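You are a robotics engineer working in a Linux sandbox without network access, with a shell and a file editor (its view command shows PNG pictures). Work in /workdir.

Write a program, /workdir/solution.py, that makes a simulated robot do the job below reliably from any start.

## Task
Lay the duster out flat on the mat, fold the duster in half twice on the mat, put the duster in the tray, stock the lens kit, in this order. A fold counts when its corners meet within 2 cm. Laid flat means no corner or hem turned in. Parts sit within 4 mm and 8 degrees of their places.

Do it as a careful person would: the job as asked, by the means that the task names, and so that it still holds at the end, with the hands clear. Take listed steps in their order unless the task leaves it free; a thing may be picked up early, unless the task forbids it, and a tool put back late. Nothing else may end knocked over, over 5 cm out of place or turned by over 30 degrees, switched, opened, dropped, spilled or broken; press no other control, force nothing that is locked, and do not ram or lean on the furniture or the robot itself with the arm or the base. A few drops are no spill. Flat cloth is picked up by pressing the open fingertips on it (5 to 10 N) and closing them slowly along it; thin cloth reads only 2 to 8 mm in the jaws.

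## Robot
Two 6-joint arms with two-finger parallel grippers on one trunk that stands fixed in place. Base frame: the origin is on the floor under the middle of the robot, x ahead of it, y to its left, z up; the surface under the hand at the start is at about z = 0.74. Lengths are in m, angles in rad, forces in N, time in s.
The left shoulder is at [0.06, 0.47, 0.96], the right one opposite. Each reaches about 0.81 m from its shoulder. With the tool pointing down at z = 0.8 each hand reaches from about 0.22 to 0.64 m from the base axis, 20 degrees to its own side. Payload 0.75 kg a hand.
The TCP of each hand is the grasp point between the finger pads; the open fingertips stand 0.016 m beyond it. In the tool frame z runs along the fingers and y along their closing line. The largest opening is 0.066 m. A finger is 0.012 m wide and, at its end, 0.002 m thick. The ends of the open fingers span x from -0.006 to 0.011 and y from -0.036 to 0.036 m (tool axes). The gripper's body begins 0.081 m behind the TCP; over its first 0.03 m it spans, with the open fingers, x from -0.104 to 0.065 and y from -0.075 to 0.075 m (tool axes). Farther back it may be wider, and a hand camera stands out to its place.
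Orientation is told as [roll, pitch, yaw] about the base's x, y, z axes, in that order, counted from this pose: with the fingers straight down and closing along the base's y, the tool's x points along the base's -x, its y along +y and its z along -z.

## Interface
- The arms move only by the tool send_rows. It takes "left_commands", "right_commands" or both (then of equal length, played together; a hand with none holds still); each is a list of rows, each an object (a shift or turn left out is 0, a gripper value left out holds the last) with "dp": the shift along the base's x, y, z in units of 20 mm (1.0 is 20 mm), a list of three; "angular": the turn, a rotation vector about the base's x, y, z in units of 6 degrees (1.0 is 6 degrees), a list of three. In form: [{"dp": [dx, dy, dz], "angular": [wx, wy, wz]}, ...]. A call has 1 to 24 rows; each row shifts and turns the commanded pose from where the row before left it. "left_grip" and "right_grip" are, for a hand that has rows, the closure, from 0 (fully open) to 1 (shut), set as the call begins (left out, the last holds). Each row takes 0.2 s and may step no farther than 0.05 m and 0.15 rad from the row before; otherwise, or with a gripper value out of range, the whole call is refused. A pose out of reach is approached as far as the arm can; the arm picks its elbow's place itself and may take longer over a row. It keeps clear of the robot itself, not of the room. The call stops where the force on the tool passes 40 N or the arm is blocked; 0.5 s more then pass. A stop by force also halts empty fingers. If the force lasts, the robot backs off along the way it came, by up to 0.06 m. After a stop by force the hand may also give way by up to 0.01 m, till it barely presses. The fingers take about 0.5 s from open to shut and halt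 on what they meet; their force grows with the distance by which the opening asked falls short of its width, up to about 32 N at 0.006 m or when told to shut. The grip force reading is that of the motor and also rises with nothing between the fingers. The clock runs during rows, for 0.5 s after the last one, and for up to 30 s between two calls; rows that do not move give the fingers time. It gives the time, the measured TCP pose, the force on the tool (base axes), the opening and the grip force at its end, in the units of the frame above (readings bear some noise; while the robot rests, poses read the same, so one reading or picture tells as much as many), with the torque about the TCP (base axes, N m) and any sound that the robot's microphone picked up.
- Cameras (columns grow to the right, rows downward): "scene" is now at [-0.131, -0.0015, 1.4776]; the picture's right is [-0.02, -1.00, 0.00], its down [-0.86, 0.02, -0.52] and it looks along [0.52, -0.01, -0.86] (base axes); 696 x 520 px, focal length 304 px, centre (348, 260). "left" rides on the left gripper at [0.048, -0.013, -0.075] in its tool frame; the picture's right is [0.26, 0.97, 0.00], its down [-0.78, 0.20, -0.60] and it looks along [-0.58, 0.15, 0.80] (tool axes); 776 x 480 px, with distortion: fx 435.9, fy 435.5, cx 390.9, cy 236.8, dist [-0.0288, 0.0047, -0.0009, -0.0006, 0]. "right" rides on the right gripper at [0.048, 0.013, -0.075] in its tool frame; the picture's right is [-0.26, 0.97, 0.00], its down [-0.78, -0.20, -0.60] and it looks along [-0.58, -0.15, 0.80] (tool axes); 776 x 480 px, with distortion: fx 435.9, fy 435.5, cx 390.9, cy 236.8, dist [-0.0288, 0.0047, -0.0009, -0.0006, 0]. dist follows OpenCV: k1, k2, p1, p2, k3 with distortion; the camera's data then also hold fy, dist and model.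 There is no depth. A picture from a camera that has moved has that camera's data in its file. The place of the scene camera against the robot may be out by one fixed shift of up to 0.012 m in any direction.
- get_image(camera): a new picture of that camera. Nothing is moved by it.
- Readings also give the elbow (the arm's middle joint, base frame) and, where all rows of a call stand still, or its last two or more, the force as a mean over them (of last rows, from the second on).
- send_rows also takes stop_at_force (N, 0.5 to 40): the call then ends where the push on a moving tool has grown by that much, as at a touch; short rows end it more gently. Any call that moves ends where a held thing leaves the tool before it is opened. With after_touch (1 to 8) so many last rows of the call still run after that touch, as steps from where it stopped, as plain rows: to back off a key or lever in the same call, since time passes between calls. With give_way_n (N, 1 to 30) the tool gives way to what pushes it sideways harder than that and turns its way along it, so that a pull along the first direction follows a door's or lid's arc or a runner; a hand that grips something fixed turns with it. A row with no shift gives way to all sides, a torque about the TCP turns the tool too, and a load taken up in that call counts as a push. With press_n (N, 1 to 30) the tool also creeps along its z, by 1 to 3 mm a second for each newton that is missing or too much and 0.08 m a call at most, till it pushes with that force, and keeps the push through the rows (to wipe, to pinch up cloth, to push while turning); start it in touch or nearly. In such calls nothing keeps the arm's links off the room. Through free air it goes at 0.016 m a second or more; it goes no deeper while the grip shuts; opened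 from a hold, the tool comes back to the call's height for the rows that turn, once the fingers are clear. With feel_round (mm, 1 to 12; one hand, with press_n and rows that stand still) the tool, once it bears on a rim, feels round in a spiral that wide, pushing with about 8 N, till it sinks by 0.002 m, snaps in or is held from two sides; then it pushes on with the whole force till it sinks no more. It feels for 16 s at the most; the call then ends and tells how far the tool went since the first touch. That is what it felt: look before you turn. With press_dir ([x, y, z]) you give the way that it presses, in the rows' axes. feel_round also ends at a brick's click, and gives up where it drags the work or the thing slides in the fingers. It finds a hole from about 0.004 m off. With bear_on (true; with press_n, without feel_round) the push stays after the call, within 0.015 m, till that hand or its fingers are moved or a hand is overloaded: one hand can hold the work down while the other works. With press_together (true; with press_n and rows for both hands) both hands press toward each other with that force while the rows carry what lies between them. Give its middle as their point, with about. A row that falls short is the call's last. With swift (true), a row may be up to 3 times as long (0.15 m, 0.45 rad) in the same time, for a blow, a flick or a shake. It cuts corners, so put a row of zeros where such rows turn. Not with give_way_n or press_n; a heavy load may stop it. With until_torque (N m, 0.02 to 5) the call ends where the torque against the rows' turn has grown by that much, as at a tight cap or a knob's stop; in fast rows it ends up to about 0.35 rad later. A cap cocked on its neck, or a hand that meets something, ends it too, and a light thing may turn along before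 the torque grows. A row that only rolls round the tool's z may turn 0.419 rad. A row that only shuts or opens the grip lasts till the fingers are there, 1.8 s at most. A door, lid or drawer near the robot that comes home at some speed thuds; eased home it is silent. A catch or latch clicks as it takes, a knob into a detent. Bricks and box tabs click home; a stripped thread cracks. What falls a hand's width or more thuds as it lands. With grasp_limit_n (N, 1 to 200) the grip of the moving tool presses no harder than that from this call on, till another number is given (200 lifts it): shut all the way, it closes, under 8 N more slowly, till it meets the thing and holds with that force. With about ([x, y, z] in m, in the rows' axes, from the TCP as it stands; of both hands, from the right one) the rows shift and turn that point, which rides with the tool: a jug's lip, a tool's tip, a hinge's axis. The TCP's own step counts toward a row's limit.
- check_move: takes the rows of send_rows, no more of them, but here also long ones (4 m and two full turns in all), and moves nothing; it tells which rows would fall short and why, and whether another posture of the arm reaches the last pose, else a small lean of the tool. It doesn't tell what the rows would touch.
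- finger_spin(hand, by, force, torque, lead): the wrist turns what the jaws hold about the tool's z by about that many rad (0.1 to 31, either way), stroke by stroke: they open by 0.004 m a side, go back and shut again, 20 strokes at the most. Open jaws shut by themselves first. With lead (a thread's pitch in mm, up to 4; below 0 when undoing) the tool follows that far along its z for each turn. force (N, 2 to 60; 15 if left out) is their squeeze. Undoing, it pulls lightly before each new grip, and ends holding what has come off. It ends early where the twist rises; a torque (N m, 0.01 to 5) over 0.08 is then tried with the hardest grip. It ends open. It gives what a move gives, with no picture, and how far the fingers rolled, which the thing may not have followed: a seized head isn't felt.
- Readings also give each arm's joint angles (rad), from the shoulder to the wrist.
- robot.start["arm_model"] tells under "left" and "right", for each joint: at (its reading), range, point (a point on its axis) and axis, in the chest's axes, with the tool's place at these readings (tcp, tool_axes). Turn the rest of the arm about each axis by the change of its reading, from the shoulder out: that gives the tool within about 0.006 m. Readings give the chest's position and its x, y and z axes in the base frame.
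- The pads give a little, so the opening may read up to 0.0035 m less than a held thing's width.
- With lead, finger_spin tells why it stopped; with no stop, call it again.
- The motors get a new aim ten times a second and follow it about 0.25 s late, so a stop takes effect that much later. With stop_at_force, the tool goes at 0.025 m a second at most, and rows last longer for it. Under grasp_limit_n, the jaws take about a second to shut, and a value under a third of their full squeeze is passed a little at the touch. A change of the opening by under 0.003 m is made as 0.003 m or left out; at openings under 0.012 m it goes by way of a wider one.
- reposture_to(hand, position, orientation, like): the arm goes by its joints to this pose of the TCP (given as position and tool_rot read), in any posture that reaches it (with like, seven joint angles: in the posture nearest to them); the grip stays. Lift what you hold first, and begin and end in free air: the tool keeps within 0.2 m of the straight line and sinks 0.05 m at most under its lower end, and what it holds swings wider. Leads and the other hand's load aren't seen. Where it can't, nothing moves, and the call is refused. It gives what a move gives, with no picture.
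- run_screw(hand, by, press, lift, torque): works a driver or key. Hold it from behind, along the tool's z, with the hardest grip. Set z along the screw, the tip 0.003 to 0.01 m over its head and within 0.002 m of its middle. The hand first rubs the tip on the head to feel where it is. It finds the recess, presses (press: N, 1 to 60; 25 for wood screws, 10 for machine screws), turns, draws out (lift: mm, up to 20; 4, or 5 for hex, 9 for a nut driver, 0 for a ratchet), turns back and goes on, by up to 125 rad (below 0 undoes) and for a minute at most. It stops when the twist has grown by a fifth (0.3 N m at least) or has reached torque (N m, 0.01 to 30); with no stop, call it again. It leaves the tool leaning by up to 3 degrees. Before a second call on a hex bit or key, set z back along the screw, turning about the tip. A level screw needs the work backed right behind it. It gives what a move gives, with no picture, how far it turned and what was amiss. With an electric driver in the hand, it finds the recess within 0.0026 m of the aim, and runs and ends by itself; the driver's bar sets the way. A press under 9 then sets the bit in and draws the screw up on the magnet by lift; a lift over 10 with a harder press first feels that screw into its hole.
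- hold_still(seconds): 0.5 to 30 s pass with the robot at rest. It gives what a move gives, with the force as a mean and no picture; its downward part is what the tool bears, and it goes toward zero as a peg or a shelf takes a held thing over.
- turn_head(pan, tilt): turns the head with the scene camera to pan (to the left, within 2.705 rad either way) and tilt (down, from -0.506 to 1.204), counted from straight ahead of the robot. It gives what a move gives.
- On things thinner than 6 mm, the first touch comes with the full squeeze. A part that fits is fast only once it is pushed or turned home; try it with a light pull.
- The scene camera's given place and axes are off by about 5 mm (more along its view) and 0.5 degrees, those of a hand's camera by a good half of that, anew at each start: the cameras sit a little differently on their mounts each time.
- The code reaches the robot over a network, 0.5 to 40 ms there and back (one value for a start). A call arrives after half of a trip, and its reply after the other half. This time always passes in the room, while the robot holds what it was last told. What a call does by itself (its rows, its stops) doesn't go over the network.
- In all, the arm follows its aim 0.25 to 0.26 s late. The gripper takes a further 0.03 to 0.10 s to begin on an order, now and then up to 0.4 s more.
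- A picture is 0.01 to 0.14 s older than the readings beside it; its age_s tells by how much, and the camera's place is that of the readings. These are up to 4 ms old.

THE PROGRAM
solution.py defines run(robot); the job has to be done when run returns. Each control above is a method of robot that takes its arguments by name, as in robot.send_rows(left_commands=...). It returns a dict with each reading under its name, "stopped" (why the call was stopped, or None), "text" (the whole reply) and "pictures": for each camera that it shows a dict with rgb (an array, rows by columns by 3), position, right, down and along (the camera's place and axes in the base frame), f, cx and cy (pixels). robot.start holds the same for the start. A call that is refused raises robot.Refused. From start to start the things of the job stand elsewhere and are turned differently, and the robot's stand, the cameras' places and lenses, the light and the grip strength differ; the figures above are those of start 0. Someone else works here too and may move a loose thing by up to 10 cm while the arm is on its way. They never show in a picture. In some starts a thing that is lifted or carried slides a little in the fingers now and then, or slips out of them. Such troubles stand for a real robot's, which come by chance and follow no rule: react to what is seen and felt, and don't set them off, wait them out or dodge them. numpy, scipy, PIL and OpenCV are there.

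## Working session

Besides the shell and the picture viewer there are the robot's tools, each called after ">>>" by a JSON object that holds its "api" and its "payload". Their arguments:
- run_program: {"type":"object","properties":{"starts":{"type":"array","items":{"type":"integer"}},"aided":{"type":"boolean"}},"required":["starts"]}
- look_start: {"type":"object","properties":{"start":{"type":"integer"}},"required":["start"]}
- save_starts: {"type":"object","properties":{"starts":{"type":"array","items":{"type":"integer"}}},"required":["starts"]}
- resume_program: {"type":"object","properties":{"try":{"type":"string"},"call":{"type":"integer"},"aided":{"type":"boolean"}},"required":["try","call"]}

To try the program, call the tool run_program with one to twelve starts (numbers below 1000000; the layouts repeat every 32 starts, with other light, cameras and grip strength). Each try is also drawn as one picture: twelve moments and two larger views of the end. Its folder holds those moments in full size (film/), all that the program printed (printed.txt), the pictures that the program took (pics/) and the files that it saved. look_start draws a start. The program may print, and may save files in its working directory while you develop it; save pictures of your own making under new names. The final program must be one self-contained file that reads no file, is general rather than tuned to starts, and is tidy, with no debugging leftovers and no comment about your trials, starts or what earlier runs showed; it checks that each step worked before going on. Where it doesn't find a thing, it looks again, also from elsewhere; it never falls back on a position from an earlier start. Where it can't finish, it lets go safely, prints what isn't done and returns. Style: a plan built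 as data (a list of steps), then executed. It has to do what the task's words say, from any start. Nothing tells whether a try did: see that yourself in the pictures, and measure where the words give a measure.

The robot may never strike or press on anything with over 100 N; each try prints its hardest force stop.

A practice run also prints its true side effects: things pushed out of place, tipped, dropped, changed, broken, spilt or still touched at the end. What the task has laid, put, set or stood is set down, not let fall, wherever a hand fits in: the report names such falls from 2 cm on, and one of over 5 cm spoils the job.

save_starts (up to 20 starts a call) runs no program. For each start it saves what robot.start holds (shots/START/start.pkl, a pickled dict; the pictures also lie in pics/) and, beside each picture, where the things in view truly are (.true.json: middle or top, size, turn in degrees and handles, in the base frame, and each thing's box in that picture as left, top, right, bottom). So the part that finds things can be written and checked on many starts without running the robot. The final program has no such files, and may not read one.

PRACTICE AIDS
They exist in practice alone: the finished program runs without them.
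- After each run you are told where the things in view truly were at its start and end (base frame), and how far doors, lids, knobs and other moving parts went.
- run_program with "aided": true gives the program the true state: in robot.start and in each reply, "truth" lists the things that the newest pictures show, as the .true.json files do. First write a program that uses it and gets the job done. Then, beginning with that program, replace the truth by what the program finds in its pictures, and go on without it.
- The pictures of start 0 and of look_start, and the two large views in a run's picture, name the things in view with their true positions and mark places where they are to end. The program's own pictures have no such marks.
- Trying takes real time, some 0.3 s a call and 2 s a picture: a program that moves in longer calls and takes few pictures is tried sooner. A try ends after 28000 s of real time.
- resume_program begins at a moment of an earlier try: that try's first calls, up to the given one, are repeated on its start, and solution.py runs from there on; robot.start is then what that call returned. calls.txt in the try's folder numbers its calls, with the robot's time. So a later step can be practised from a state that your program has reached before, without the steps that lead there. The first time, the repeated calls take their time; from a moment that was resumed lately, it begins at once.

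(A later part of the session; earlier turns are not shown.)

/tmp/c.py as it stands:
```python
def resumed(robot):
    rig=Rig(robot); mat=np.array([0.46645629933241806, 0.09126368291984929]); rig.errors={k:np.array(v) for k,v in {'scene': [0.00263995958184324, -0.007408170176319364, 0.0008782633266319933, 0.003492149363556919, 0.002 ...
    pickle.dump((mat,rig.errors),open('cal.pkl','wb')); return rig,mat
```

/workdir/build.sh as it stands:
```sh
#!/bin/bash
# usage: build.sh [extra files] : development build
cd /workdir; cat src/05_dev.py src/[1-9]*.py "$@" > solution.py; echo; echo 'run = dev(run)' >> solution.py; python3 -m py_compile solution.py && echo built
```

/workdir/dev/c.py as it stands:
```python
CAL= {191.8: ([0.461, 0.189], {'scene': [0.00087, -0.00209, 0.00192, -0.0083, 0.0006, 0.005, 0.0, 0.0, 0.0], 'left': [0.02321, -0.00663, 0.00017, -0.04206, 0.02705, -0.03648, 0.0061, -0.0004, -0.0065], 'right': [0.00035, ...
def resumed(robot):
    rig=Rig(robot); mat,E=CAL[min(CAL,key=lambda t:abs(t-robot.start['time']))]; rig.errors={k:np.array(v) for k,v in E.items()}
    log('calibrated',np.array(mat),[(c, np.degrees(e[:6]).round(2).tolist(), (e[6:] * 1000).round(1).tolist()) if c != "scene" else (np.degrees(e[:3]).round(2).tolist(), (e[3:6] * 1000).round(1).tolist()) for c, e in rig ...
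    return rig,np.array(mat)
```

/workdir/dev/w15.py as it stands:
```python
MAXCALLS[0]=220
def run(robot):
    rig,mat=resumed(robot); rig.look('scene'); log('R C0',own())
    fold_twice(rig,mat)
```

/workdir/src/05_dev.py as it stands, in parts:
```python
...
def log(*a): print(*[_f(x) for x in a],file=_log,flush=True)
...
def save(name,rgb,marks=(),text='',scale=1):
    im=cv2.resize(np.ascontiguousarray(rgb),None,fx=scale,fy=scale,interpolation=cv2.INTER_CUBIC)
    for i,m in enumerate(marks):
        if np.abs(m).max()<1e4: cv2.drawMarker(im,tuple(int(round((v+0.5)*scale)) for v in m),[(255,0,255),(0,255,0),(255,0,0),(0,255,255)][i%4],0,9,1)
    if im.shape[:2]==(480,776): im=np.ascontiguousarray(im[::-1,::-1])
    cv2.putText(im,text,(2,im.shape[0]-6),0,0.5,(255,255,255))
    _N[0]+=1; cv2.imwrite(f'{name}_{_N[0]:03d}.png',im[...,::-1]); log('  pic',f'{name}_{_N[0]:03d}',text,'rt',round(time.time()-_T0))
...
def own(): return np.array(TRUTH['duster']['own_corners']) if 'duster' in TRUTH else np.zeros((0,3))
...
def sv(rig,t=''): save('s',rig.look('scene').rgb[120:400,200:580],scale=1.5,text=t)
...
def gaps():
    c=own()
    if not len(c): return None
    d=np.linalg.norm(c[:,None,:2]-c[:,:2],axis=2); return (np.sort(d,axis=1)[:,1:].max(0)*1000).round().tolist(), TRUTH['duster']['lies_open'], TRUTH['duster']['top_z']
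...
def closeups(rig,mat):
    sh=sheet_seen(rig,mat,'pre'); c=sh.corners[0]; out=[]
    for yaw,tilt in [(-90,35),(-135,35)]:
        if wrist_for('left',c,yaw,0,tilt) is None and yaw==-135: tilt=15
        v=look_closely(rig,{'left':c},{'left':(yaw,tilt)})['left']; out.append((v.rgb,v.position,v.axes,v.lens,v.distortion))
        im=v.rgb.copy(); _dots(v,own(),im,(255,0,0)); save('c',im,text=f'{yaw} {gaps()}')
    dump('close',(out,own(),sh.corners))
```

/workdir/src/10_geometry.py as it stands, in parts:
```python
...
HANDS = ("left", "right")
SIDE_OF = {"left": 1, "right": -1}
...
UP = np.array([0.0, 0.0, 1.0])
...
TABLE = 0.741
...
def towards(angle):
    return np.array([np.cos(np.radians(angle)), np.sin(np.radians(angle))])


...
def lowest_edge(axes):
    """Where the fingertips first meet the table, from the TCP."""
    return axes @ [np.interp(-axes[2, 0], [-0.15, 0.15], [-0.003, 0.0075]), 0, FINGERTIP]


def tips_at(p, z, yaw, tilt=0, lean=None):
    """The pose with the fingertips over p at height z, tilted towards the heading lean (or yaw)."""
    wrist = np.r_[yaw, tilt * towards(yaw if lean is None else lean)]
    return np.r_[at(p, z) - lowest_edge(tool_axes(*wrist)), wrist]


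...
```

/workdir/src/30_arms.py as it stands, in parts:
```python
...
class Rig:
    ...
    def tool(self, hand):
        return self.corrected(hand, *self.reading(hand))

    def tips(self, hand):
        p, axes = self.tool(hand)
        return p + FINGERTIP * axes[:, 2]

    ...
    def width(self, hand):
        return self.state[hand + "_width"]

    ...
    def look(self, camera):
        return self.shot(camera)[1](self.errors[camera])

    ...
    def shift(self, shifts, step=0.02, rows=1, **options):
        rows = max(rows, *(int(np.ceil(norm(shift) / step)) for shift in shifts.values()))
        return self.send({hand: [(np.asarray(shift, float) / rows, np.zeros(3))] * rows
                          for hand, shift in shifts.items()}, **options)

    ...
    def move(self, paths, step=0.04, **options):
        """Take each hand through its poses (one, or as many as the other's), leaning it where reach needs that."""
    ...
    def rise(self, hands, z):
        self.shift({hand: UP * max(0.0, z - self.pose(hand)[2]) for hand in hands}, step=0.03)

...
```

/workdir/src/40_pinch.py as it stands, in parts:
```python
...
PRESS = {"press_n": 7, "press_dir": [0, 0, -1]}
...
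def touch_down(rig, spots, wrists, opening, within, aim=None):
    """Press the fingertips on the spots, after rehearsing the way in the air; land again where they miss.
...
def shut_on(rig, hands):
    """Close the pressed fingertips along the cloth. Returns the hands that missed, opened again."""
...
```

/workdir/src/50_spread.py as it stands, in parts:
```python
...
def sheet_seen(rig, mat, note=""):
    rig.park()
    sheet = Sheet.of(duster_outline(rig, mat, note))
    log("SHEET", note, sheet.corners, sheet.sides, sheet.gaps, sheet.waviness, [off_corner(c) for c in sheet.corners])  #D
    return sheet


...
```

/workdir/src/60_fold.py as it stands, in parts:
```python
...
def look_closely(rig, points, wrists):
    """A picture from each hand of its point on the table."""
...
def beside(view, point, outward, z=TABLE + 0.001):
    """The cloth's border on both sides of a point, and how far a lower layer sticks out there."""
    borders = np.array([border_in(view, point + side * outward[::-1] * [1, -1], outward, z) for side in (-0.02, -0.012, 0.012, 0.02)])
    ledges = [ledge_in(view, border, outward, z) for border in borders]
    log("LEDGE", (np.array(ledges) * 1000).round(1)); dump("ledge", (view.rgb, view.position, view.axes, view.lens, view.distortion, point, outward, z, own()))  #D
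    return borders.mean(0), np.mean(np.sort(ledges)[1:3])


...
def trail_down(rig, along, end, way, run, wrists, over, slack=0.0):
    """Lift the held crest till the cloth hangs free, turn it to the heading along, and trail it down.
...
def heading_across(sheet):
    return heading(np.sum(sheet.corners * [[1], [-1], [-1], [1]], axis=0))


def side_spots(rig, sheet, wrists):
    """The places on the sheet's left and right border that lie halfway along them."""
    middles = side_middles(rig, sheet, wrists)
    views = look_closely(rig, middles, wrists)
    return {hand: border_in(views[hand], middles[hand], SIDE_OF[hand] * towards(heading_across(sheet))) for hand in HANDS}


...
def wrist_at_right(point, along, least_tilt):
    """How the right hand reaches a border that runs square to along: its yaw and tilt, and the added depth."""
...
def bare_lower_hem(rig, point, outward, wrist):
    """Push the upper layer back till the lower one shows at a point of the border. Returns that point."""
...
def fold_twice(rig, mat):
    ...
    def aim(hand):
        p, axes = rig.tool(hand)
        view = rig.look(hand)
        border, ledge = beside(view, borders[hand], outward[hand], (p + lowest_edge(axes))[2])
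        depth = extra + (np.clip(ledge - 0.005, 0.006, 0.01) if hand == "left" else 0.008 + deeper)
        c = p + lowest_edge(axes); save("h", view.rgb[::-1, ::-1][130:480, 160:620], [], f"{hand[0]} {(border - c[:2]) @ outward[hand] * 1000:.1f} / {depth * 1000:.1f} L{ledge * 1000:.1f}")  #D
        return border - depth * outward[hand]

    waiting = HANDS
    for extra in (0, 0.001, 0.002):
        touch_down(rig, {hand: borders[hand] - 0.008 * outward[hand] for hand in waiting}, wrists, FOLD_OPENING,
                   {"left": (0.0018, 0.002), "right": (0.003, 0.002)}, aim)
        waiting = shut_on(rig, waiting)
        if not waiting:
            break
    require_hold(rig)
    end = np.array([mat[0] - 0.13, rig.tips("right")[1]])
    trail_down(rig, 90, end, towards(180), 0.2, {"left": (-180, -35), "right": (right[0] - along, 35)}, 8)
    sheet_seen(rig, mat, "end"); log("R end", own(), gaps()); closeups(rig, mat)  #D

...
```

>>> {"api": "resume_program", "payload": {"try": "072_start3", "call": 160, "aided": true}}

```text
start 3: the program ran to its end; ended at 260 s after 46 calls; force stops 0; side effects: lens cloth is still touched; picture: runs/092_start3/film.png
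truly, at the start (base frame, m): duster middle [0.411, 0.043, 0.76], its own corners [[0.383, 0.104, 0.741], [0.418, 0.064, 0.759], [0.461, -0.078, 0.742], [0.361, 0.016, 0.746]], 20% lying open; mat top [0.463, 0.089, 0.741], turned -90.0 degrees; tray top [0.403, -0.236, 0.744], turned -90.0 degrees; lens spray bottle middle [0.622, -0.447, 0.788], turned 27.0 degrees; lens brush middle [0.629, -0.357, 0.79], turned -71.0 degrees; air blower middle [0.317, -0.422, 0.79], turned -60.0 degrees; swab tube middle [0.501, -0.386, 0.78], turned 1.0 degrees; tray middle [0.435, -0.236, 0.752], turned -90.0 degrees
truly, at the end (base frame, m): duster middle [0.436, 0.063, 0.743], its own corners [[0.596, 0.138, 0.743], [0.585, 0.129, 0.744], [0.291, 0.14, 0.743], [0.279, 0.136, 0.745]], 50% lying open; mat top [0.463, 0.089, 0.741], turned -90.0 degrees; tray top [0.403, -0.236, 0.744], turned -90.0 degrees; lens spray bottle middle [0.622, -0.447, 0.788], turned 27.0 degrees; lens brush middle [0.629, -0.357, 0.79], turned -71.0 degrees; air blower middle [0.317, -0.422, 0.79], turned -60.0 degrees; swab tube middle [0.501, -0.386, 0.78], turned 1.0 degrees; tray middle [0.435, -0.236, 0.752], turned -90.0 degrees; thumb nut middle [0.423, 0.434, 0.747], turned -90.0 degrees; thumb nut middle [0.348, 0.434, 0.747], turned -90.0 degrees; clamp bar middle [0.538, 0.439, 0.744], turned 0.0 degrees; leaflet middle [0.769, -0.169, 0.873], turned -90.0 degrees; thumb nut middle [0.383, 0.499, 0.747], turned -90.0 degrees; supply module middle [0.473, 0.544, 0.761], turned -95.0 degrees; backup battery middle [0.573, 0.544, 0.761], turned -86.0 degrees; lens wipe carton middle [0.883, 0.199, 0.757], turned -87.0 degrees
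EXC
```

```bash
cd /workdir; d=$(ls -d runs/*_start3 | tail -1); echo $d; grep -E '^(R |BARE|TOUCH|SHUT|LEDGE|HUNG|DOWN|Trace|.*Error|Failed)' $d/log.txt | cut -c1-260 | head -50; n=$(basename $d | cut -c1-3); python3 dev/m.py ${n}_3 5 384 c,h,s
```

```text
runs/092_start3
R C0 [[0.596, 0.139, 0.743], [0.588, 0.139, 0.743], [0.281, 0.137, 0.744], [0.278, 0.136, 0.744]]
LEDGE [0.0, 0.0, 0.0, 0.0]
BARE [0.44, 0.145] 0.0 [[0.596, 0.139, 0.743], [0.588, 0.139, 0.743], [0.281, 0.137, 0.744], [0.278, 0.136, 0.744]]
TOUCH ['left', [0.3, -0.2], [0.3, -0.2, -0.2], [-4.0, 3.4, 8.3]]
LEDGE [13.0, 13.8, 18.6, 19.8]
BARE [0.44, 0.145] 0.0162 [[0.596, 0.139, 0.743], [0.585, 0.132, 0.744], [0.291, 0.14, 0.743], [0.279, 0.136, 0.745]]
LEDGE [11.2, 12.4, 15.8, 17.2]
LEDGE [0.0, 0.0, 0.0, 0.0]
TOUCH ['left', [-1.7, 2.1], [0.4, 0.1, -0.1], [-4.8, 3.5, 8.8]] ['right', [-1.3, -5.5], [-0.6, 0.3, 0.2], [-3.4, -4.1, 8.6]]
LEDGE [10.6, 11.6, 15.6, 16.6]
LEDGE [0.0, 0.0, 0.0, 0.0]
TOUCH ['left', [-1.7, 0.9], [-0.0, 0.3, -0.2], [-5.7, 5.0, 10.0]] ['right', [-1.8, -10.8], [-0.2, 0.1, 0.0], [-1.8, -4.0, 9.2]]
Traceback (most recent call last):
(1920, 584)
```

View /workdir/pics/a.png

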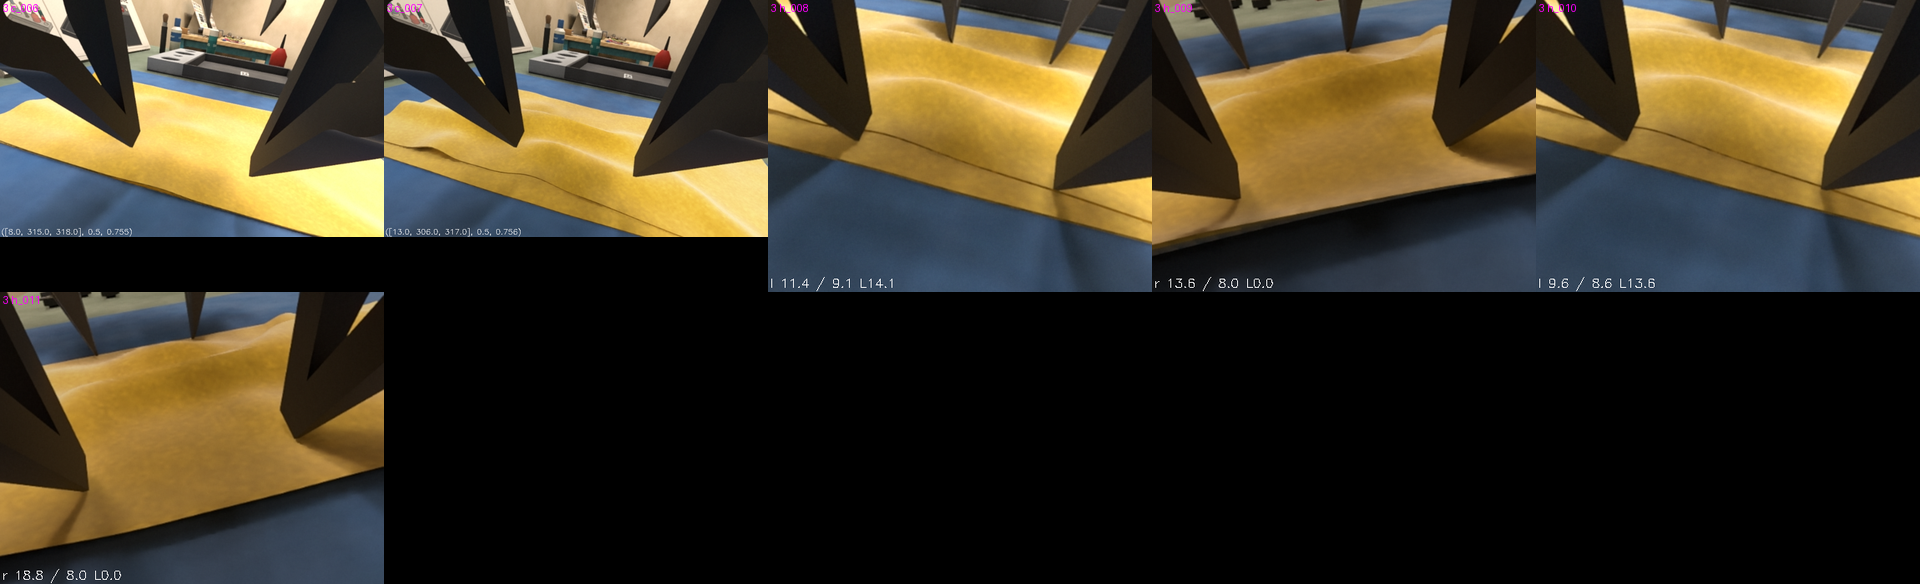

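```bash
cd /workdir; tail -32 runs/092_start3/log.txt | cut -c1-300
```

```text
LEDGE [10.6, 11.6, 15.6, 16.6]
  pic h_010 l 9.6 / 8.6 L13.6 rt 63
LEDGE [0.0, 0.0, 0.0, 0.0]
  pic h_011 r 18.8 / 8.0 L0.0 rt 64
TOUCH ['left', [-1.7, 0.9], [-0.0, 0.3, -0.2], [-5.7, 5.0, 10.0]] ['right', [-1.8, -10.8], [-0.2, 0.1, 0.0], [-1.8, -4.0, 9.2]]
  > 44 258.4 r [0.439, -0.001, 0.765] [91, 0, 32] F[-2.0, -3.5, 7.8] w0.0561/0.5  
  > 45 259.7 r [0.439, -0.001, 0.765] [91, 0, 32] F[-3.6, -4.2, 9.0] w0.0561/0.2  
Traceback (most recent call last):
  File "solution.py", line 32, in run
    try: fn(Spy(robot))
         ~~^^^^^^^^^^^^
  File "solution.py", line 2084, in run
    fold_twice(rig,mat)
    ~~~~~~~~~~^^^^^^^^^
  File "solution.py", line 1533, in fold_twice
    touch_down(rig, {hand: borders[hand] - 0.008 * outward[hand] for hand in waiting}, wrists, FOLD_OPENING,
    ~~~~~~~~~~^^^^^^^^^^^^^^^^^^^^^^^^^^^^^^^^^^^^^^^^^^^^^^^^^^^^^^^^^^^^^^^^^^^^^^^^^^^^^^^^^^^^^^^^^^^^^^
  File "solution.py", line 780, in touch_down
    poses = {hand: tips_at(aim(hand), TABLE + hover, *wrists[hand]) for hand in fixes}
                           ~~~^^^^^^
  File "solution.py", line 1526, in aim
    border, ledge = beside(view, borders[hand], outward[hand], (p + lowest_edge(axes))[2])
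                    ~~~~~~^^^^^^^^^^^^^^^^^^^^^^^^^^^^^^^^^^^^^^^^^^^^^^^^^^^^^^^^^^^^^^^^
  File "solution.py", line 1396, in beside
    borders = np.array([border_in(view, point + side * outward[::-1] * [1, -1], outward, z) for side in (-0.02, -0.012, 0.012, 0.02)])
                        ~~~~~~~~~^^^^^^^^^^^^^^^^^^^^^^^^^^^^^^^^^^^^^^^^^^^^^^^^^^^^^^^^^^
  File "solution.py", line 1379, in border_in
    raise Failed("the duster's edge is not where it was")
<run_path>.Failed: the duster's edge is not where it was
```

```bash
cd /workdir; tail -52 runs/092_start3/log.txt | head -24 | cut -c1-300; grep -n 'WRIST\|CORNER' runs/092_start3/log.txt | head; cat runs/092_start3/calls.txt | tail -8 | cut -c1-700
```

```text
  > 27 241.0 l [0.448, 0.123, 0.762] [-89, 1, -30] F[-2.1, 4.3, 8.5] w0.0557/0.1  
  > 28 242.1 l [0.444, 0.114, 0.762] [-89, 1, -30] F[1.3, 2.2, 4.8] w0.0559/0.5  
SLID [4.882, -21.839] [[0.596, 0.139, 0.743], [0.584, 0.13, 0.744], [0.291, 0.141, 0.743], [0.279, 0.136, 0.745]]
  > 29 242.8 l [0.433, 0.113, 0.764] [-89, 0, -29] F[3.5, -2.2, -2.4] w0.0558/0.1  
  > 30 243.8 l [0.438, 0.143, 0.79] [-89, 0, -30] F[3.2, -1.3, -3.1] w0.0558/0.1  
  pic c_007 ([13.0, 306.0, 317.0], 0.5, 0.756) rt 39
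LEDGE [13.0, 13.8, 18.6, 19.8]
BARE [0.44, 0.145] 0.0162 [[0.596, 0.139, 0.743], [0.585, 0.132, 0.744], [0.291, 0.14, 0.743], [0.279, 0.136, 0.745]]
  > 33 245.4 l [0.441, 0.141, 0.788] [-89, 1, -30] F[-1.8, 1.7, 0.9] w0.0558/0.1 r [0.439, 0.004, 0.784] [90, 0, 32] F[-3.6, -2.7, 1.2] w0.056/0.1  
  > 34 247.3 l [0.436, 0.136, 0.774] [-90, 0, -30] F[-2.8, 0.9, 1.6] w0.0558/0.1 r [0.442, 0.008, 0.774] [90, -1, 32] F[-3.4, -2.3, 1.6] w0.056/0.1  
  > 35 249.2 l [0.44, 0.139, 0.775] [-90, 0, -30] F[-2.9, 1.2, 1.2] w0.0558/0.1 r [0.442, 0.011, 0.778] [91, 0, 32] F[-1.1, -0.9, 1.6] w0.056/0.0  
  > 36 251.7 l [0.44, 0.137, 0.762] [-89, 0, -30] F[-3.7, 2.2, 3.9] w0.0556/0.1 r [0.441, 0.012, 0.765] [90, 0, 32] F[-3.1, -3.6, 5.8] w0.0562/0.3  
  > 37 253.0 l [0.442, 0.137, 0.761] [-89, 0, -30] F[-4.8, 3.5, 8.8] w0.0553/0.0 r [0.442, 0.012, 0.765] [91, 0, 33] F[-3.4, -4.1, 8.6] w0.0561/1.2  
LEDGE [11.2, 12.4, 15.8, 17.2]
  pic h_008 l 11.4 / 9.1 L14.1 rt 51
LEDGE [0.0, 0.0, 0.0, 0.0]
  pic h_009 r 13.6 / 8.0 L0.0 rt 52
TOUCH ['left', [-1.7, 2.1], [0.4, 0.1, -0.1], [-4.8, 3.5, 8.8]] ['right', [-1.3, -5.5], [-0.6, 0.3, 0.2], [-3.4, -4.1, 8.6]]
  > 40 255.1 l [0.441, 0.139, 0.762] [-89, 1, -30] F[-3.5, 3.0, 7.1] w0.0555/0.2 r [0.442, 0.006, 0.765] [91, 0, 32] F[-1.6, -3.8, 6.6] w0.0561/0.4  
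  > 41 256.4 l [0.441, 0.139, 0.761] [-89, 1, -30] F[-5.7, 5.0, 10.0] w0.0552/0.1 r [0.442, 0.007, 0.765] [91, 0, 32] F[-1.8, -4.0, 9.2] w0.0561/0.2  
LEDGE [10.6, 11.6, 15.6, 16.6]
  pic h_010 l 9.6 / 8.6 L13.6 rt 63
LEDGE [0.0, 0.0, 0.0, 0.0]
  pic h_011 r 18.8 / 8.0 L0.0 rt 64
5:WRIST [0.44, -0.008] 90.5989 [13.6074, 90.5989, 32]
10:CORNER [0.597, 0.143] [0.598, 0.143] [1.5, 3.5]
12:CORNER [0.277, -0.015] [0.282, -0.006] [4.4, -142.0]
17:CORNER [0.28, 0.143] [0.282, 0.142] [0.9, 5.0]
19:CORNER [0.604, -0.012] [0.598, 0.013] [2.1, -126.1]
199 253.1 s get_image
200 255.1 s send_rows
201 256.4 s send_rows
202 256.4 s get_image
203 256.4 s get_image
204 258.4 s send_rows
205 259.7 s send_rows
206 259.7 s get_image
```

```bash
cd /workdir; python3 - <<'EOF'
p='src/60_fold.py'; s=open(p).read()
s=s.replace("        return border - depth * outward[hand]\n","        borders[hand] += outward[hand] * ((border - borders[hand]) @ outward[hand])\n        return border - depth * outward[hand]\n")
s=s.replace('{hand: borders[hand] - 0.008 * outward[hand] for hand in waiting}','{hand: borders[hand] - {"left": 0.008, "right": 0.005}[hand] * outward[hand] for hand in waiting}')
s=s.replace('"right": (0.003, 0.002)}, aim)','"right": (0.004, 0.002)}, aim)')
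open(p,'w').write(s)
EOF
./build.sh /tmp/c.py dev/w15.py
```

```text
built
```

>>> {"api": "resume_program", "payload": {"try": "072_start3", "call": 160, "aided": true}}

```text
start 3: the program ran to its end; ended at 265 s after 50 calls; force stops 0; side effects: lens cloth is still touched; picture: runs/093_start3/film.png
truly, at the start (base frame, m): duster middle [0.411, 0.043, 0.76], its own corners [[0.383, 0.104, 0.741], [0.418, 0.064, 0.759], [0.461, -0.078, 0.742], [0.361, 0.016, 0.746]], 20% lying open; mat top [0.463, 0.089, 0.741], turned -90.0 degrees; tray top [0.403, -0.236, 0.744], turned -90.0 degrees; lens spray bottle middle [0.622, -0.447, 0.788], turned 27.0 degrees; lens brush middle [0.629, -0.357, 0.79], turned -71.0 degrees; air blower middle [0.317, -0.422, 0.79], turned -60.0 degrees; swab tube middle [0.501, -0.386, 0.78], turned 1.0 degrees; tray middle [0.435, -0.236, 0.752], turned -90.0 degrees
truly, at the end (base frame, m): duster middle [0.526, 0.044, 0.824], its own corners [[0.506, 0.093, 0.741], [0.593, 0.093, 0.775], [0.48, 0.06, 0.758], [0.457, 0.074, 0.741]], 14% lying open; mat top [0.463, 0.089, 0.741], turned -90.0 degrees; tray top [0.403, -0.236, 0.744], turned -90.0 degrees; lens spray bottle middle [0.622, -0.447, 0.788], turned 27.0 degrees; lens brush middle [0.629, -0.357, 0.79], turned -71.0 degrees; air blower middle [0.317, -0.422, 0.79], turned -60.0 degrees; swab tube middle [0.501, -0.386, 0.78], turned 1.0 degrees; leaflet middle [0.769, -0.169, 0.873], turned -90.0 degrees; tray middle [0.435, -0.236, 0.752], turned -90.0 degrees; clamp bar middle [0.538, 0.439, 0.744], turned 0.0 degrees; thumb nut middle [0.423, 0.434, 0.747], turned -90.0 degrees; lens wipe carton middle [0.883, 0.199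, 0.757], turned -87.0 degrees; thumb nut middle [0.348, 0.434, 0.747], turned -90.0 degrees; thumb nut middle [0.383, 0.499, 0.747], turned -90.0 degrees
EXC
```

```bash
cd /workdir; d=$(ls -d runs/*_start3 | tail -1); echo $d; grep -E '^(R |BARE|TOUCH|SHUT|HUNG|DOWN|Trace|.*Error|.*Failed)' $d/log.txt | cut -c1-260 | head -50; n=$(basename $d | cut -c1-3); python3 dev/m.py ${n}_3 5 384 c,h,s
```

```text
runs/093_start3
R C0 [[0.596, 0.139, 0.743], [0.588, 0.139, 0.743], [0.281, 0.137, 0.744], [0.278, 0.136, 0.744]]
BARE [0.44, 0.145] 0.0 [[0.596, 0.139, 0.743], [0.588, 0.139, 0.743], [0.281, 0.137, 0.744], [0.278, 0.136, 0.744]]
TOUCH ['left', [1.5, -0.1], [0.2, -0.3, 0.1], [-4.4, 2.3, 7.6]]
BARE [0.44, 0.145] 0.0179 [[0.596, 0.139, 0.744], [0.579, 0.137, 0.742], [0.293, 0.142, 0.743], [0.279, 0.136, 0.745]]
TOUCH ['left', [-0.9, 0.6], [0.3, 0.3, -0.0], [-6.6, 5.1, 9.8]] ['right', [-1.2, -1.8], [-0.5, 0.1, 0.1], [-3.3, -3.9, 8.2]]
SHUT 46 left 0.0082 15.8 [0.445, 0.129, 0.748] [[0.549, 0.16, 0.742], [0.537, 0.153, 0.743], [0.295, 0.136, 0.743], [0.283, 0.133, 0.745]]
SHUT 47 right 0.0053 7.2 [0.439, 0.02, 0.752] [[0.549, 0.16, 0.742], [0.537, 0.153, 0.743], [0.295, 0.136, 0.743], [0.283, 0.133, 0.745]]
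HUNG [[0.506, 0.093, 0.741], [0.592, 0.092, 0.775], [0.479, 0.06, 0.759], [0.457, 0.074, 0.741]] 0.0933 0.1109 [0.0, 0.0017]
Traceback (most recent call last):
<run_path>.Failed: the duster slipped
(1920, 584)
```

View /workdir/pics/a.png

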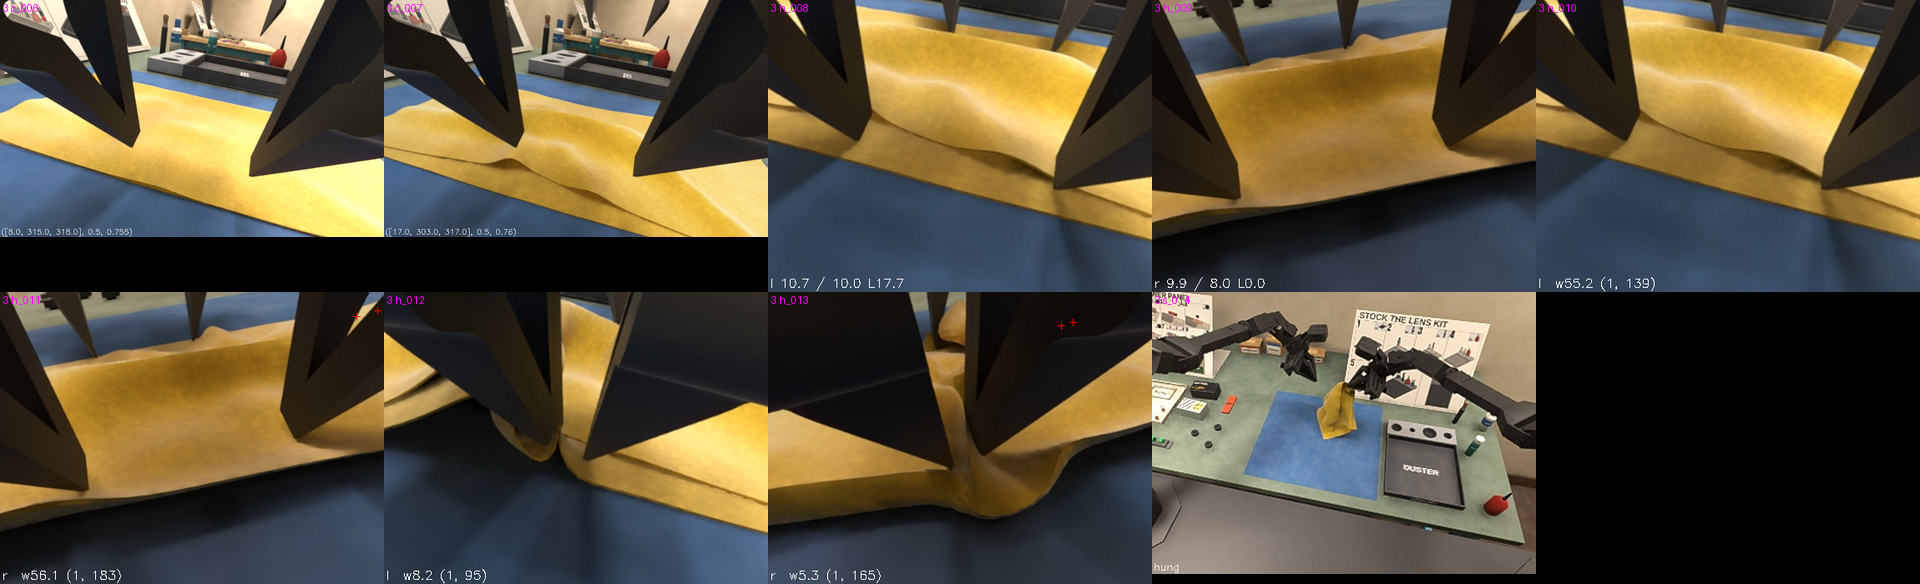

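```bash
cd /workdir; grep -A22 'pic h_011' runs/093_start3/log.txt | cut -c1-300
```

```text
  pic h_011 r  w56.1 (1, 183) rt 52
  > 42 259.2 l [0.445, 0.137, 0.761] [-89, 1, -31] F[-3.2, 2.6, 7.6] w0.0082/16.3 r [0.439, 0.012, 0.765] [91, 0, 33] F[-4.3, -4.3, 8.7] w0.0053/7.0  
  > 43 259.9 l [0.445, 0.137, 0.761] [-89, 1, -31] F[-3.7, 3.3, 8.0] w0.0082/15.5 r [0.439, 0.012, 0.765] [91, 0, 33] F[-4.4, -3.7, 8.2] w0.0053/7.0  
  > 44 260.6 l [0.445, 0.137, 0.761] [-89, 1, -31] F[-4.1, 2.6, 8.9] w0.0082/16.0 r [0.439, 0.012, 0.765] [91, 0, 33] F[-3.9, -4.3, 8.2] w0.0053/7.7  
  > 45 261.3 l [0.445, 0.137, 0.761] [-89, 1, -31] F[-3.5, 3.5, 8.4] w0.0082/15.8 r [0.439, 0.012, 0.765] [91, 0, 33] F[-3.8, -3.4, 8.3] w0.0053/7.2  
  pic h_012 l  w8.2 (1, 95) rt 75
SHUT 46 left 0.0082 15.8 [0.445, 0.129, 0.748] [[0.549, 0.16, 0.742], [0.537, 0.153, 0.743], [0.295, 0.136, 0.743], [0.283, 0.133, 0.745]]
  pic h_013 r  w5.3 (1, 165) rt 75
SHUT 47 right 0.0053 7.2 [0.439, 0.02, 0.752] [[0.549, 0.16, 0.742], [0.537, 0.153, 0.743], [0.295, 0.136, 0.743], [0.283, 0.133, 0.745]]
  > 48 262.7 l [0.438, 0.136, 0.834] [-91, -2, -32] F[-0.1, 0.4, -1.7] w0.0/26.3 r [0.438, 0.007, 0.828] [89, 0, 32] F[1.6, 1.9, -1.9] w0.0017/32.4 stopped in row 5 (left hand): the held thing left the tool; the commanded pose is now the measured o 
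  > 49 265.2 l [0.534, 0.131, 0.935] [-91, 0, -35] F[-4.5, 2.6, -0.3] w0.0/25.8 r [0.533, 0.017, 0.936] [90, 11, 46] F[-3.0, -3.1, -0.8] w0.0017/32.6  
HUNG [[0.506, 0.093, 0.741], [0.592, 0.092, 0.775], [0.479, 0.06, 0.759], [0.457, 0.074, 0.741]] 0.0933 0.1109 [0.0, 0.0017]
  pic s_014 hung rt 87
Traceback (most recent call last):
  File "solution.py", line 32, in run
    try: fn(Spy(robot))
         ~~^^^^^^^^^^^^
  File "solution.py", line 2085, in run
    fold_twice(rig,mat)
    ~~~~~~~~~~^^^^^^^^^
  File "solution.py", line 1541, in fold_twice
    trail_down(rig, 90, end, towards(180), 0.2, {"left": (-180, -35), "right": (right[0] - along, 35)}, 8)
    ~~~~~~~~~~^^^^^^^^^^^^^^^^^^^^^^^^^^^^^^^^^^^^^^^^^^^^^^^^^^^^^^^^^^^^^^^^^^^^^^^^^^^^^^^^^^^^^^^^^^^^
```

```bash
cd /workdir; cat > dev/x1.py <<'EOF'
MAXCALLS[0]=220
def rel(c0): return ((own()-c0)*1000).round().astype(int).tolist()
def big(rig,h,text):
    v=rig.look(h); save('c',v.rgb,text=text); return v
OP=0.04; D={'left':0.004,'right':0.004}
def run(robot):
    rig,mat=resumed(robot); rig.look('scene'); c0=own(); log('R C0',c0)
    sheet = sheet_seen(rig, mat, "before"); along = heading_across(sheet)
    wrists={'left':(along-90,15),'right':(along-90,15)}; inward={"left": -towards(along), "right": towards(along)}
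    borders=side_spots(rig,sheet,wrists)
    touch_down(rig,{h:borders[h]+(D[h]+OP/2)*inward[h] for h in HANDS},wrists,OP,dict.fromkeys(HANDS,(0.002,0.002)))
    missed=shut_on(rig,HANDS); log('R shut',missed,rel(c0)); assert not missed
    rig.shift({h:0.03*UP for h in HANDS},step=0.01)
    for h in HANDS: big(rig,h,'up')
    log('R up',[rig.width(h) for h in HANDS],rel(c0))
    end=np.array([mat[0]-0.15,rig.tips('right')[1]])
    trail_down(rig,90,end,towards(180),0.2,{'left':(-90,-25),'right':(-90,25)},20)
    sh=sheet_seen(rig,mat,'end'); log('R end',own(),gaps()); sv(rig,'end')
    for c,h in [(sh.corners[0],'left'),(sh.corners[3],'left'),(sh.corners[2],'right')]:
        v=look_closely(rig,{h:c},{h:(-90*SIDE_OF[h],35)})[h]; save('c',v.rgb)
EOF
./build.sh /tmp/c.py dev/x1.py
```

```text
built
```

>>> {"api": "resume_program", "payload": {"try": "072_start3", "call": 120, "aided": true}}

```text
start 3: the program ran to its end; ended at 194 s after 29 calls; force stops 0; side effects: none; picture: runs/094_start3/film.png
truly, at the start (base frame, m): duster middle [0.411, 0.043, 0.76], its own corners [[0.383, 0.104, 0.741], [0.418, 0.064, 0.759], [0.461, -0.078, 0.742], [0.361, 0.016, 0.746]], 20% lying open; mat top [0.463, 0.089, 0.741], turned -90.0 degrees; tray top [0.403, -0.236, 0.744], turned -90.0 degrees; lens spray bottle middle [0.622, -0.447, 0.788], turned 27.0 degrees; lens brush middle [0.629, -0.357, 0.79], turned -71.0 degrees; air blower middle [0.317, -0.422, 0.79], turned -60.0 degrees; swab tube middle [0.501, -0.386, 0.78], turned 1.0 degrees; tray middle [0.435, -0.236, 0.752], turned -90.0 degrees
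truly, at the end (base frame, m): duster middle [0.441, 0.08, 0.742], its own corners [[0.6, 0.24, 0.741], [0.285, 0.235, 0.741], [0.284, -0.072, 0.741], [0.598, -0.078, 0.741]], 98% lying open; mat top [0.463, 0.089, 0.741], turned -90.0 degrees; tray top [0.403, -0.236, 0.744], turned -90.0 degrees; lens spray bottle middle [0.622, -0.447, 0.788], turned 27.0 degrees; lens brush middle [0.629, -0.357, 0.79], turned -71.0 degrees; air blower middle [0.317, -0.422, 0.79], turned -60.0 degrees; tray middle [0.435, -0.236, 0.752], turned -90.0 degrees; thumb nut middle [0.423, 0.434, 0.747], turned -90.0 degrees; thumb nut middle [0.348, 0.434, 0.747], turned -90.0 degrees; clamp bar middle [0.538, 0.439, 0.744], turned 0.0 degrees; thumb nut middle [0.383, 0.499, 0.747], turned -90.0 degrees; supply module middle [0.473, 0.544, 0.761], turned -95.0 degrees; leaflet middle [0.769, -0.169, 0.873], turned -90.0 degrees; backup battery middle [0.573, 0.544, 0.761], turned -86.0 degrees; screw terminal middle [0.323, 0.584, 0.756], turned -90.0 degrees; screw terminal middle [0.323, 0.616, 0.756], turned -90.0 degrees
EXC
```

```bash
cd /workdir; cat > dev/l.sh <<'EOF'
#!/bin/bash
cd /workdir; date; d=$(ls -d runs/*_start${2:-3} | tail -1); echo $d; grep -E '^(R |BARE|TOUCH|SHUT|HUNG|DOWN|Trace|.*Error|.*Failed|.*Refused)' $d/log.txt | cut -c1-260 | head -50; n=$(basename $d | cut -c1-3); python3 dev/m.py ${n}_${2:-3} 5 384 ${1:-c,h,s}
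EOF
chmod +x dev/l.sh; dev/l.sh
```

```text
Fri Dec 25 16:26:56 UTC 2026
runs/094_start3
R C0 [[0.6, 0.24, 0.741], [0.284, 0.235, 0.741], [0.284, -0.072, 0.741], [0.598, -0.078, 0.741]]
TOUCH ['left', [-0.9, 0.8], [-0.1, 0.3, -0.0], [-5.4, 2.2, 11.0]] ['right', [-0.4, -1.5], [-0.0, 0.4, -0.5], [-4.2, -4.3, 9.7]]
SHUT 27 left 0.0003 0.3 [0.451, 0.215, 0.746] [[0.6, 0.24, 0.741], [0.285, 0.235, 0.741], [0.285, -0.072, 0.741], [0.598, -0.078, 0.741]]
SHUT 28 right 0.0017 0.4 [0.454, -0.047, 0.749] [[0.6, 0.24, 0.741], [0.285, 0.235, 0.741], [0.285, -0.072, 0.741], [0.598, -0.078, 0.741]]
R shut ['left', 'right'] [[0, 0, 0], [1, 0, 0], [0, 0, 0], [0, 0, 0]]
Traceback (most recent call last):
AssertionError
(1536, 292)
```

View /workdir/pics/a.png

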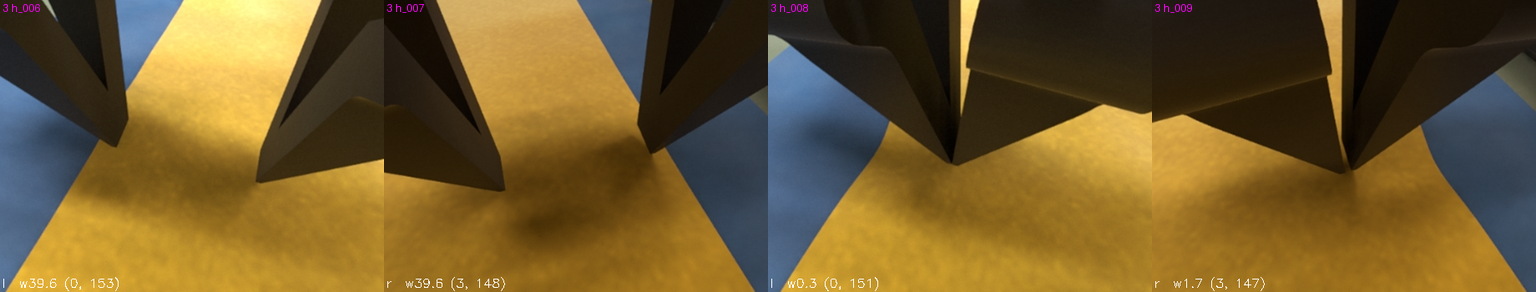

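```bash
cd /workdir; cat > dev/x1.py <<'EOF'
MAXCALLS[0]=220
def rel(c0): return ((own()-c0)*1000).round().astype(int).tolist()
def big(rig,h,text):
    v=rig.look(h); save('c',v.rgb,text=text); return v
def run(robot):
    rig,mat=resumed(robot); rig.look('scene'); c0=own(); log('R C0',c0)
    sheet = sheet_seen(rig, mat, "before"); along = heading_across(sheet)
    wrists={'left':(along-90,10),'right':(along-90,10)}; inward={"left": -towards(along), "right": towards(along)}
    borders=side_spots(rig,sheet,wrists); waiting=HANDS
    for OP,d,press in [(0.058,0.006,7),(0.058,0.006,12),(0.064,0.012,9),(0.058,-0.008,7)]:
        PRESS['press_n']=press
        touch_down(rig,{h:borders[h]+(d+OP/2)*inward[h] for h in waiting},wrists,OP,dict.fromkeys(HANDS,(0.002,0.002)))
        waiting=shut_on(rig,waiting); log('R shut',OP,d,press,waiting,rel(c0))
        if not waiting: break
    assert not waiting
    rig.shift({h:0.03*UP for h in HANDS},step=0.01)
    for h in HANDS: big(rig,h,'up')
    log('R up',[rig.width(h) for h in HANDS],rel(c0))
    end=np.array([mat[0]-0.15,rig.tips('right')[1]])
    trail_down(rig,90,end,towards(180),0.2,{'left':(-90,-25),'right':(-90,25)},20)
    sh=sheet_seen(rig,mat,'end'); log('R end',own(),gaps()); sv(rig,'end')
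    for c,h in [(sh.corners[0],'left'),(sh.corners[3],'left'),(sh.corners[2],'right')]:
        v=look_closely(rig,{h:c},{h:(-90*SIDE_OF[h],35)})[h]; save('c',v.rgb)
EOF
./build.sh /tmp/c.py dev/x1.py
```

```text
built
```

>>> {"api": "resume_program", "payload": {"try": "072_start3", "call": 120, "aided": true}}

```text
start 3: the program ran to its end; ended at 222 s after 54 calls; force stops 0; side effects: none; picture: runs/095_start3/film.png
truly, at the start (base frame, m): duster middle [0.411, 0.043, 0.76], its own corners [[0.383, 0.104, 0.741], [0.418, 0.064, 0.759], [0.461, -0.078, 0.742], [0.361, 0.016, 0.746]], 20% lying open; mat top [0.463, 0.089, 0.741], turned -90.0 degrees; tray top [0.403, -0.236, 0.744], turned -90.0 degrees; lens spray bottle middle [0.622, -0.447, 0.788], turned 27.0 degrees; lens brush middle [0.629, -0.357, 0.79], turned -71.0 degrees; air blower middle [0.317, -0.422, 0.79], turned -60.0 degrees; swab tube middle [0.501, -0.386, 0.78], turned 1.0 degrees; tray middle [0.435, -0.236, 0.752], turned -90.0 degrees
truly, at the end (base frame, m): duster middle [0.367, 0.076, 0.744], its own corners [[0.458, 0.231, 0.741], [0.432, 0.23, 0.741], [0.418, -0.083, 0.741], [0.438, -0.085, 0.741]], 52% lying open; mat top [0.463, 0.089, 0.741], turned -90.0 degrees; tray top [0.403, -0.236, 0.744], turned -90.0 degrees; lens spray bottle middle [0.622, -0.447, 0.788], turned 27.0 degrees; lens brush middle [0.629, -0.357, 0.79], turned -71.0 degrees; air blower middle [0.317, -0.422, 0.79], turned -60.0 degrees; swab tube middle [0.501, -0.386, 0.78], turned 1.0 degrees; thumb nut middle [0.348, 0.434, 0.747], turned -90.0 degrees; thumb nut middle [0.423, 0.434, 0.747], turned -90.0 degrees; tray middle [0.435, -0.236, 0.752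], turned -90.0 degrees; thumb nut middle [0.383, 0.499, 0.747], turned -90.0 degrees; clamp bar middle [0.538, 0.439, 0.744], turned 0.0 degrees; screw terminal middle [0.323, 0.584, 0.756], turned -90.0 degrees; supply module middle [0.473, 0.544, 0.761], turned -95.0 degrees; screw terminal middle [0.323, 0.616, 0.756], turned -90.0 degrees; backup battery middle [0.573, 0.544, 0.761], turned -86.0 degrees
```

```bash
cd /workdir; dev/l.sh
```

```text
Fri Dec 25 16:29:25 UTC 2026
runs/095_start3
R C0 [[0.6, 0.24, 0.741], [0.284, 0.235, 0.741], [0.284, -0.072, 0.741], [0.598, -0.078, 0.741]]
TOUCH ['left', [-1.9, 1.5], [0.2, 0.4, -0.3], [-4.8, 2.0, 11.2]] ['right', [-0.7, -1.5], [-0.2, 0.7, -0.5], [-2.7, -4.1, 9.2]]
SHUT 27 left 0.0022 6.3 [0.452, 0.197, 0.745] [[0.592, 0.241, 0.741], [0.292, 0.235, 0.741], [0.291, -0.076, 0.741], [0.593, -0.078, 0.741]]
SHUT 28 right 0.0016 33.3 [0.454, -0.033, 0.748] [[0.592, 0.241, 0.741], [0.292, 0.235, 0.741], [0.291, -0.076, 0.741], [0.593, -0.078, 0.741]]
R shut 0.058 0.006 7 [] [[-8, 1, 0], [8, 0, 0], [7, -4, 0], [-5, 0, 0]]
R up [0.0022, 0.0016] [[-15, -1, 0], [7, 0, 0], [6, -3, 0], [-17, 0, 0]]
HUNG [[0.555, 0.237, 0.805], [0.483, 0.234, 0.795], [0.516, -0.069, 0.79], [0.537, -0.068, 0.798]] 0.23 0.232 [0.0021, 0.0016]
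DOWN 35 [[0.457, 0.241, 0.741], [0.431, 0.232, 0.741], [0.422, -0.08, 0.741], [0.451, -0.076, 0.741]] 0.2329
R end [[0.458, 0.231, 0.741], [0.432, 0.23, 0.741], [0.418, -0.083, 0.741], [0.438, -0.085, 0.741]] [[26.0, 317.0, 317.0], 0.52, 0.764]
(1920, 811)
```

View /workdir/pics/a.png

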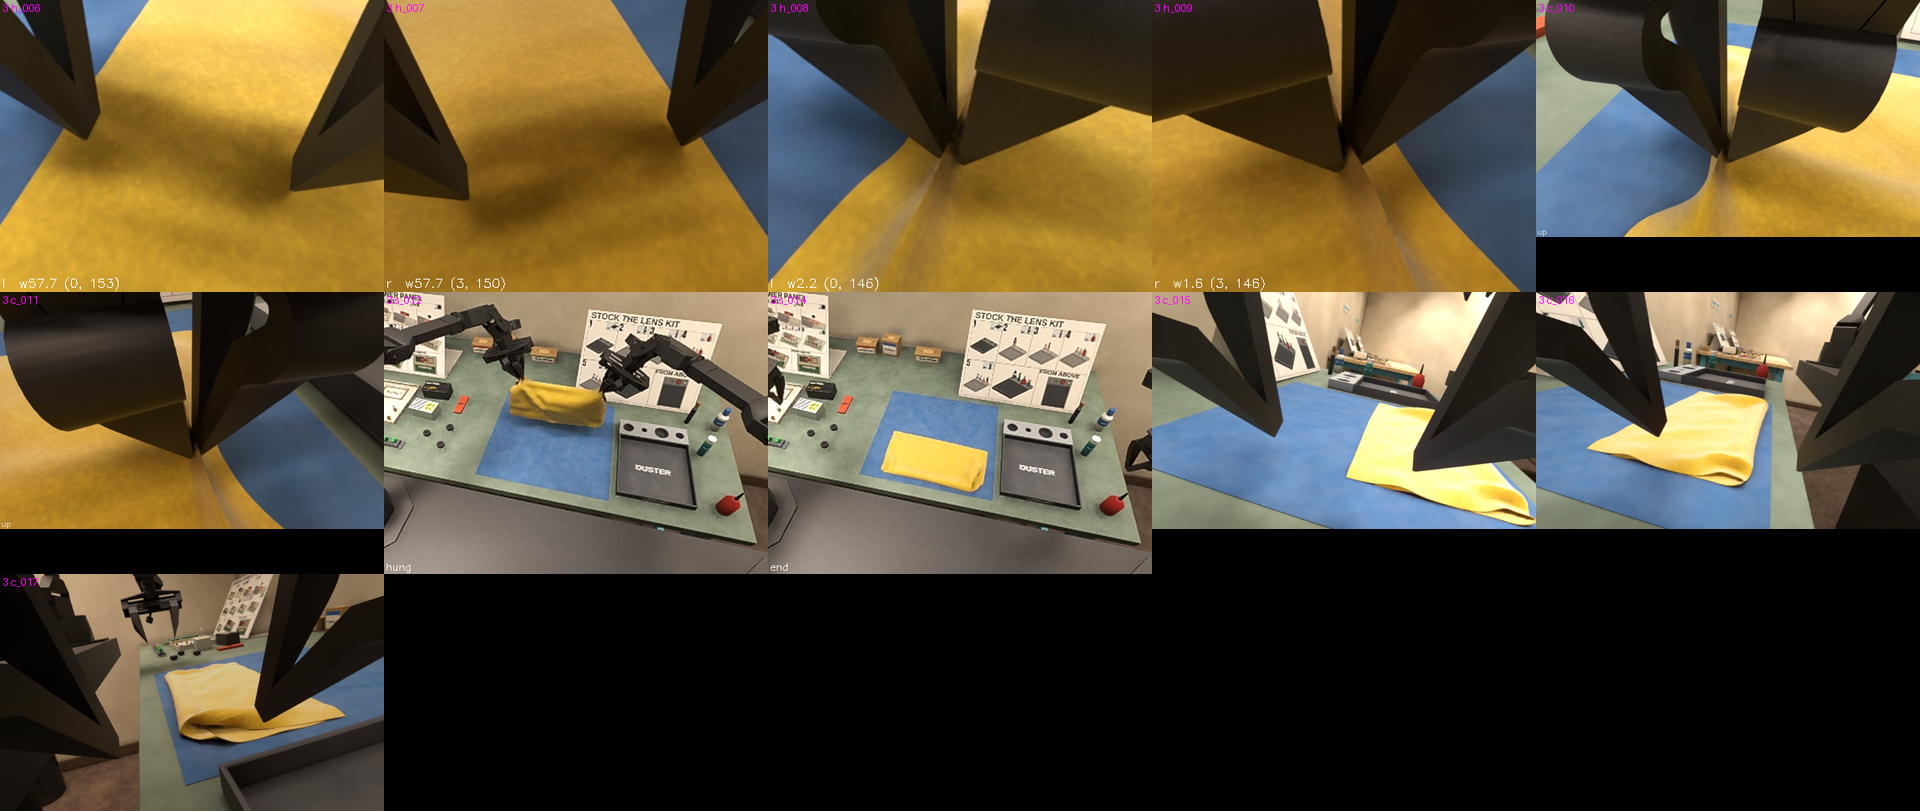

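```bash
cd /workdir; cat > dev/x2.py <<'EOF'
MAXCALLS[0]=220
def rel(c0): return ((own()-c0)*1000).round().astype(int).tolist()
def big(rig,h,text):
    v=rig.look(h); save('c',v.rgb,text=text); return v
OP=0.058
def run(robot):
    rig,mat=resumed(robot); rig.look('scene'); c0=own(); log('R C0',c0)
    sheet = sheet_seen(rig, mat, "once"); along = heading_across(sheet); across=towards(along)
    right, deeper = wrist_at_right(sheet.corners[1:3].mean(0) + 0.005 * across, along, 32)
    wrists = {"left": (along - 180, 30), "right": right}
    borders = side_spots(rig, sheet, wrists)
    rig.move({"right": tips_at(borders["right"] - 0.1 * across, 0.83, *right)})
    hem = bare_lower_hem(rig, borders["left"], across, wrists["left"]); log('R bare',rel(c0))
    wl=(along-90,0); rig.rise(['left'],0.8)
    touch_down(rig,{'left':hem-(0.006+OP/2)*across},{'left':wl},OP,{'left':(0.002,0.002)})
    missed=shut_on(rig,['left']); log('R shut',missed,rel(c0)); assert not missed
    p=rig.tips('left')[:2]
    rig.move({'left':[tips_at(p,TABLE+0.015,*wl),tips_at(p+0.015*across,TABLE+0.02,along-90,-40,along)]},step=0.01); big(rig,'left','rolled'); log('R rolled',rig.width('left'),rel(c0))
    def aim(hand):
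        p, axes = rig.tool(hand); view = rig.look(hand)
        border, ledge = beside(view, borders[hand], -across, (p + lowest_edge(axes))[2]); borders[hand]+=across*((border-borders[hand])@across)
        return border+0.008*across
    touch_down(rig,{'right':borders['right']+0.007*across},wrists,0.056,{'right':(0.004,0.002)},aim)
    missed=shut_on(rig,['right']); log('R shut',missed,rel(c0)); assert not missed
    end = np.array([mat[0] - 0.13, rig.tips("right")[1]])
    trail_down(rig, 90, end, towards(180), 0.2, {"left": (-90, -40), "right": (right[0] - along, 35)}, 8)
    sh=sheet_seen(rig,mat,'end'); log('R end',own(),gaps()); sv(rig,'end'); closeups(rig,mat)
EOF
./build.sh /tmp/c.py dev/x2.py
```

```text
built
```

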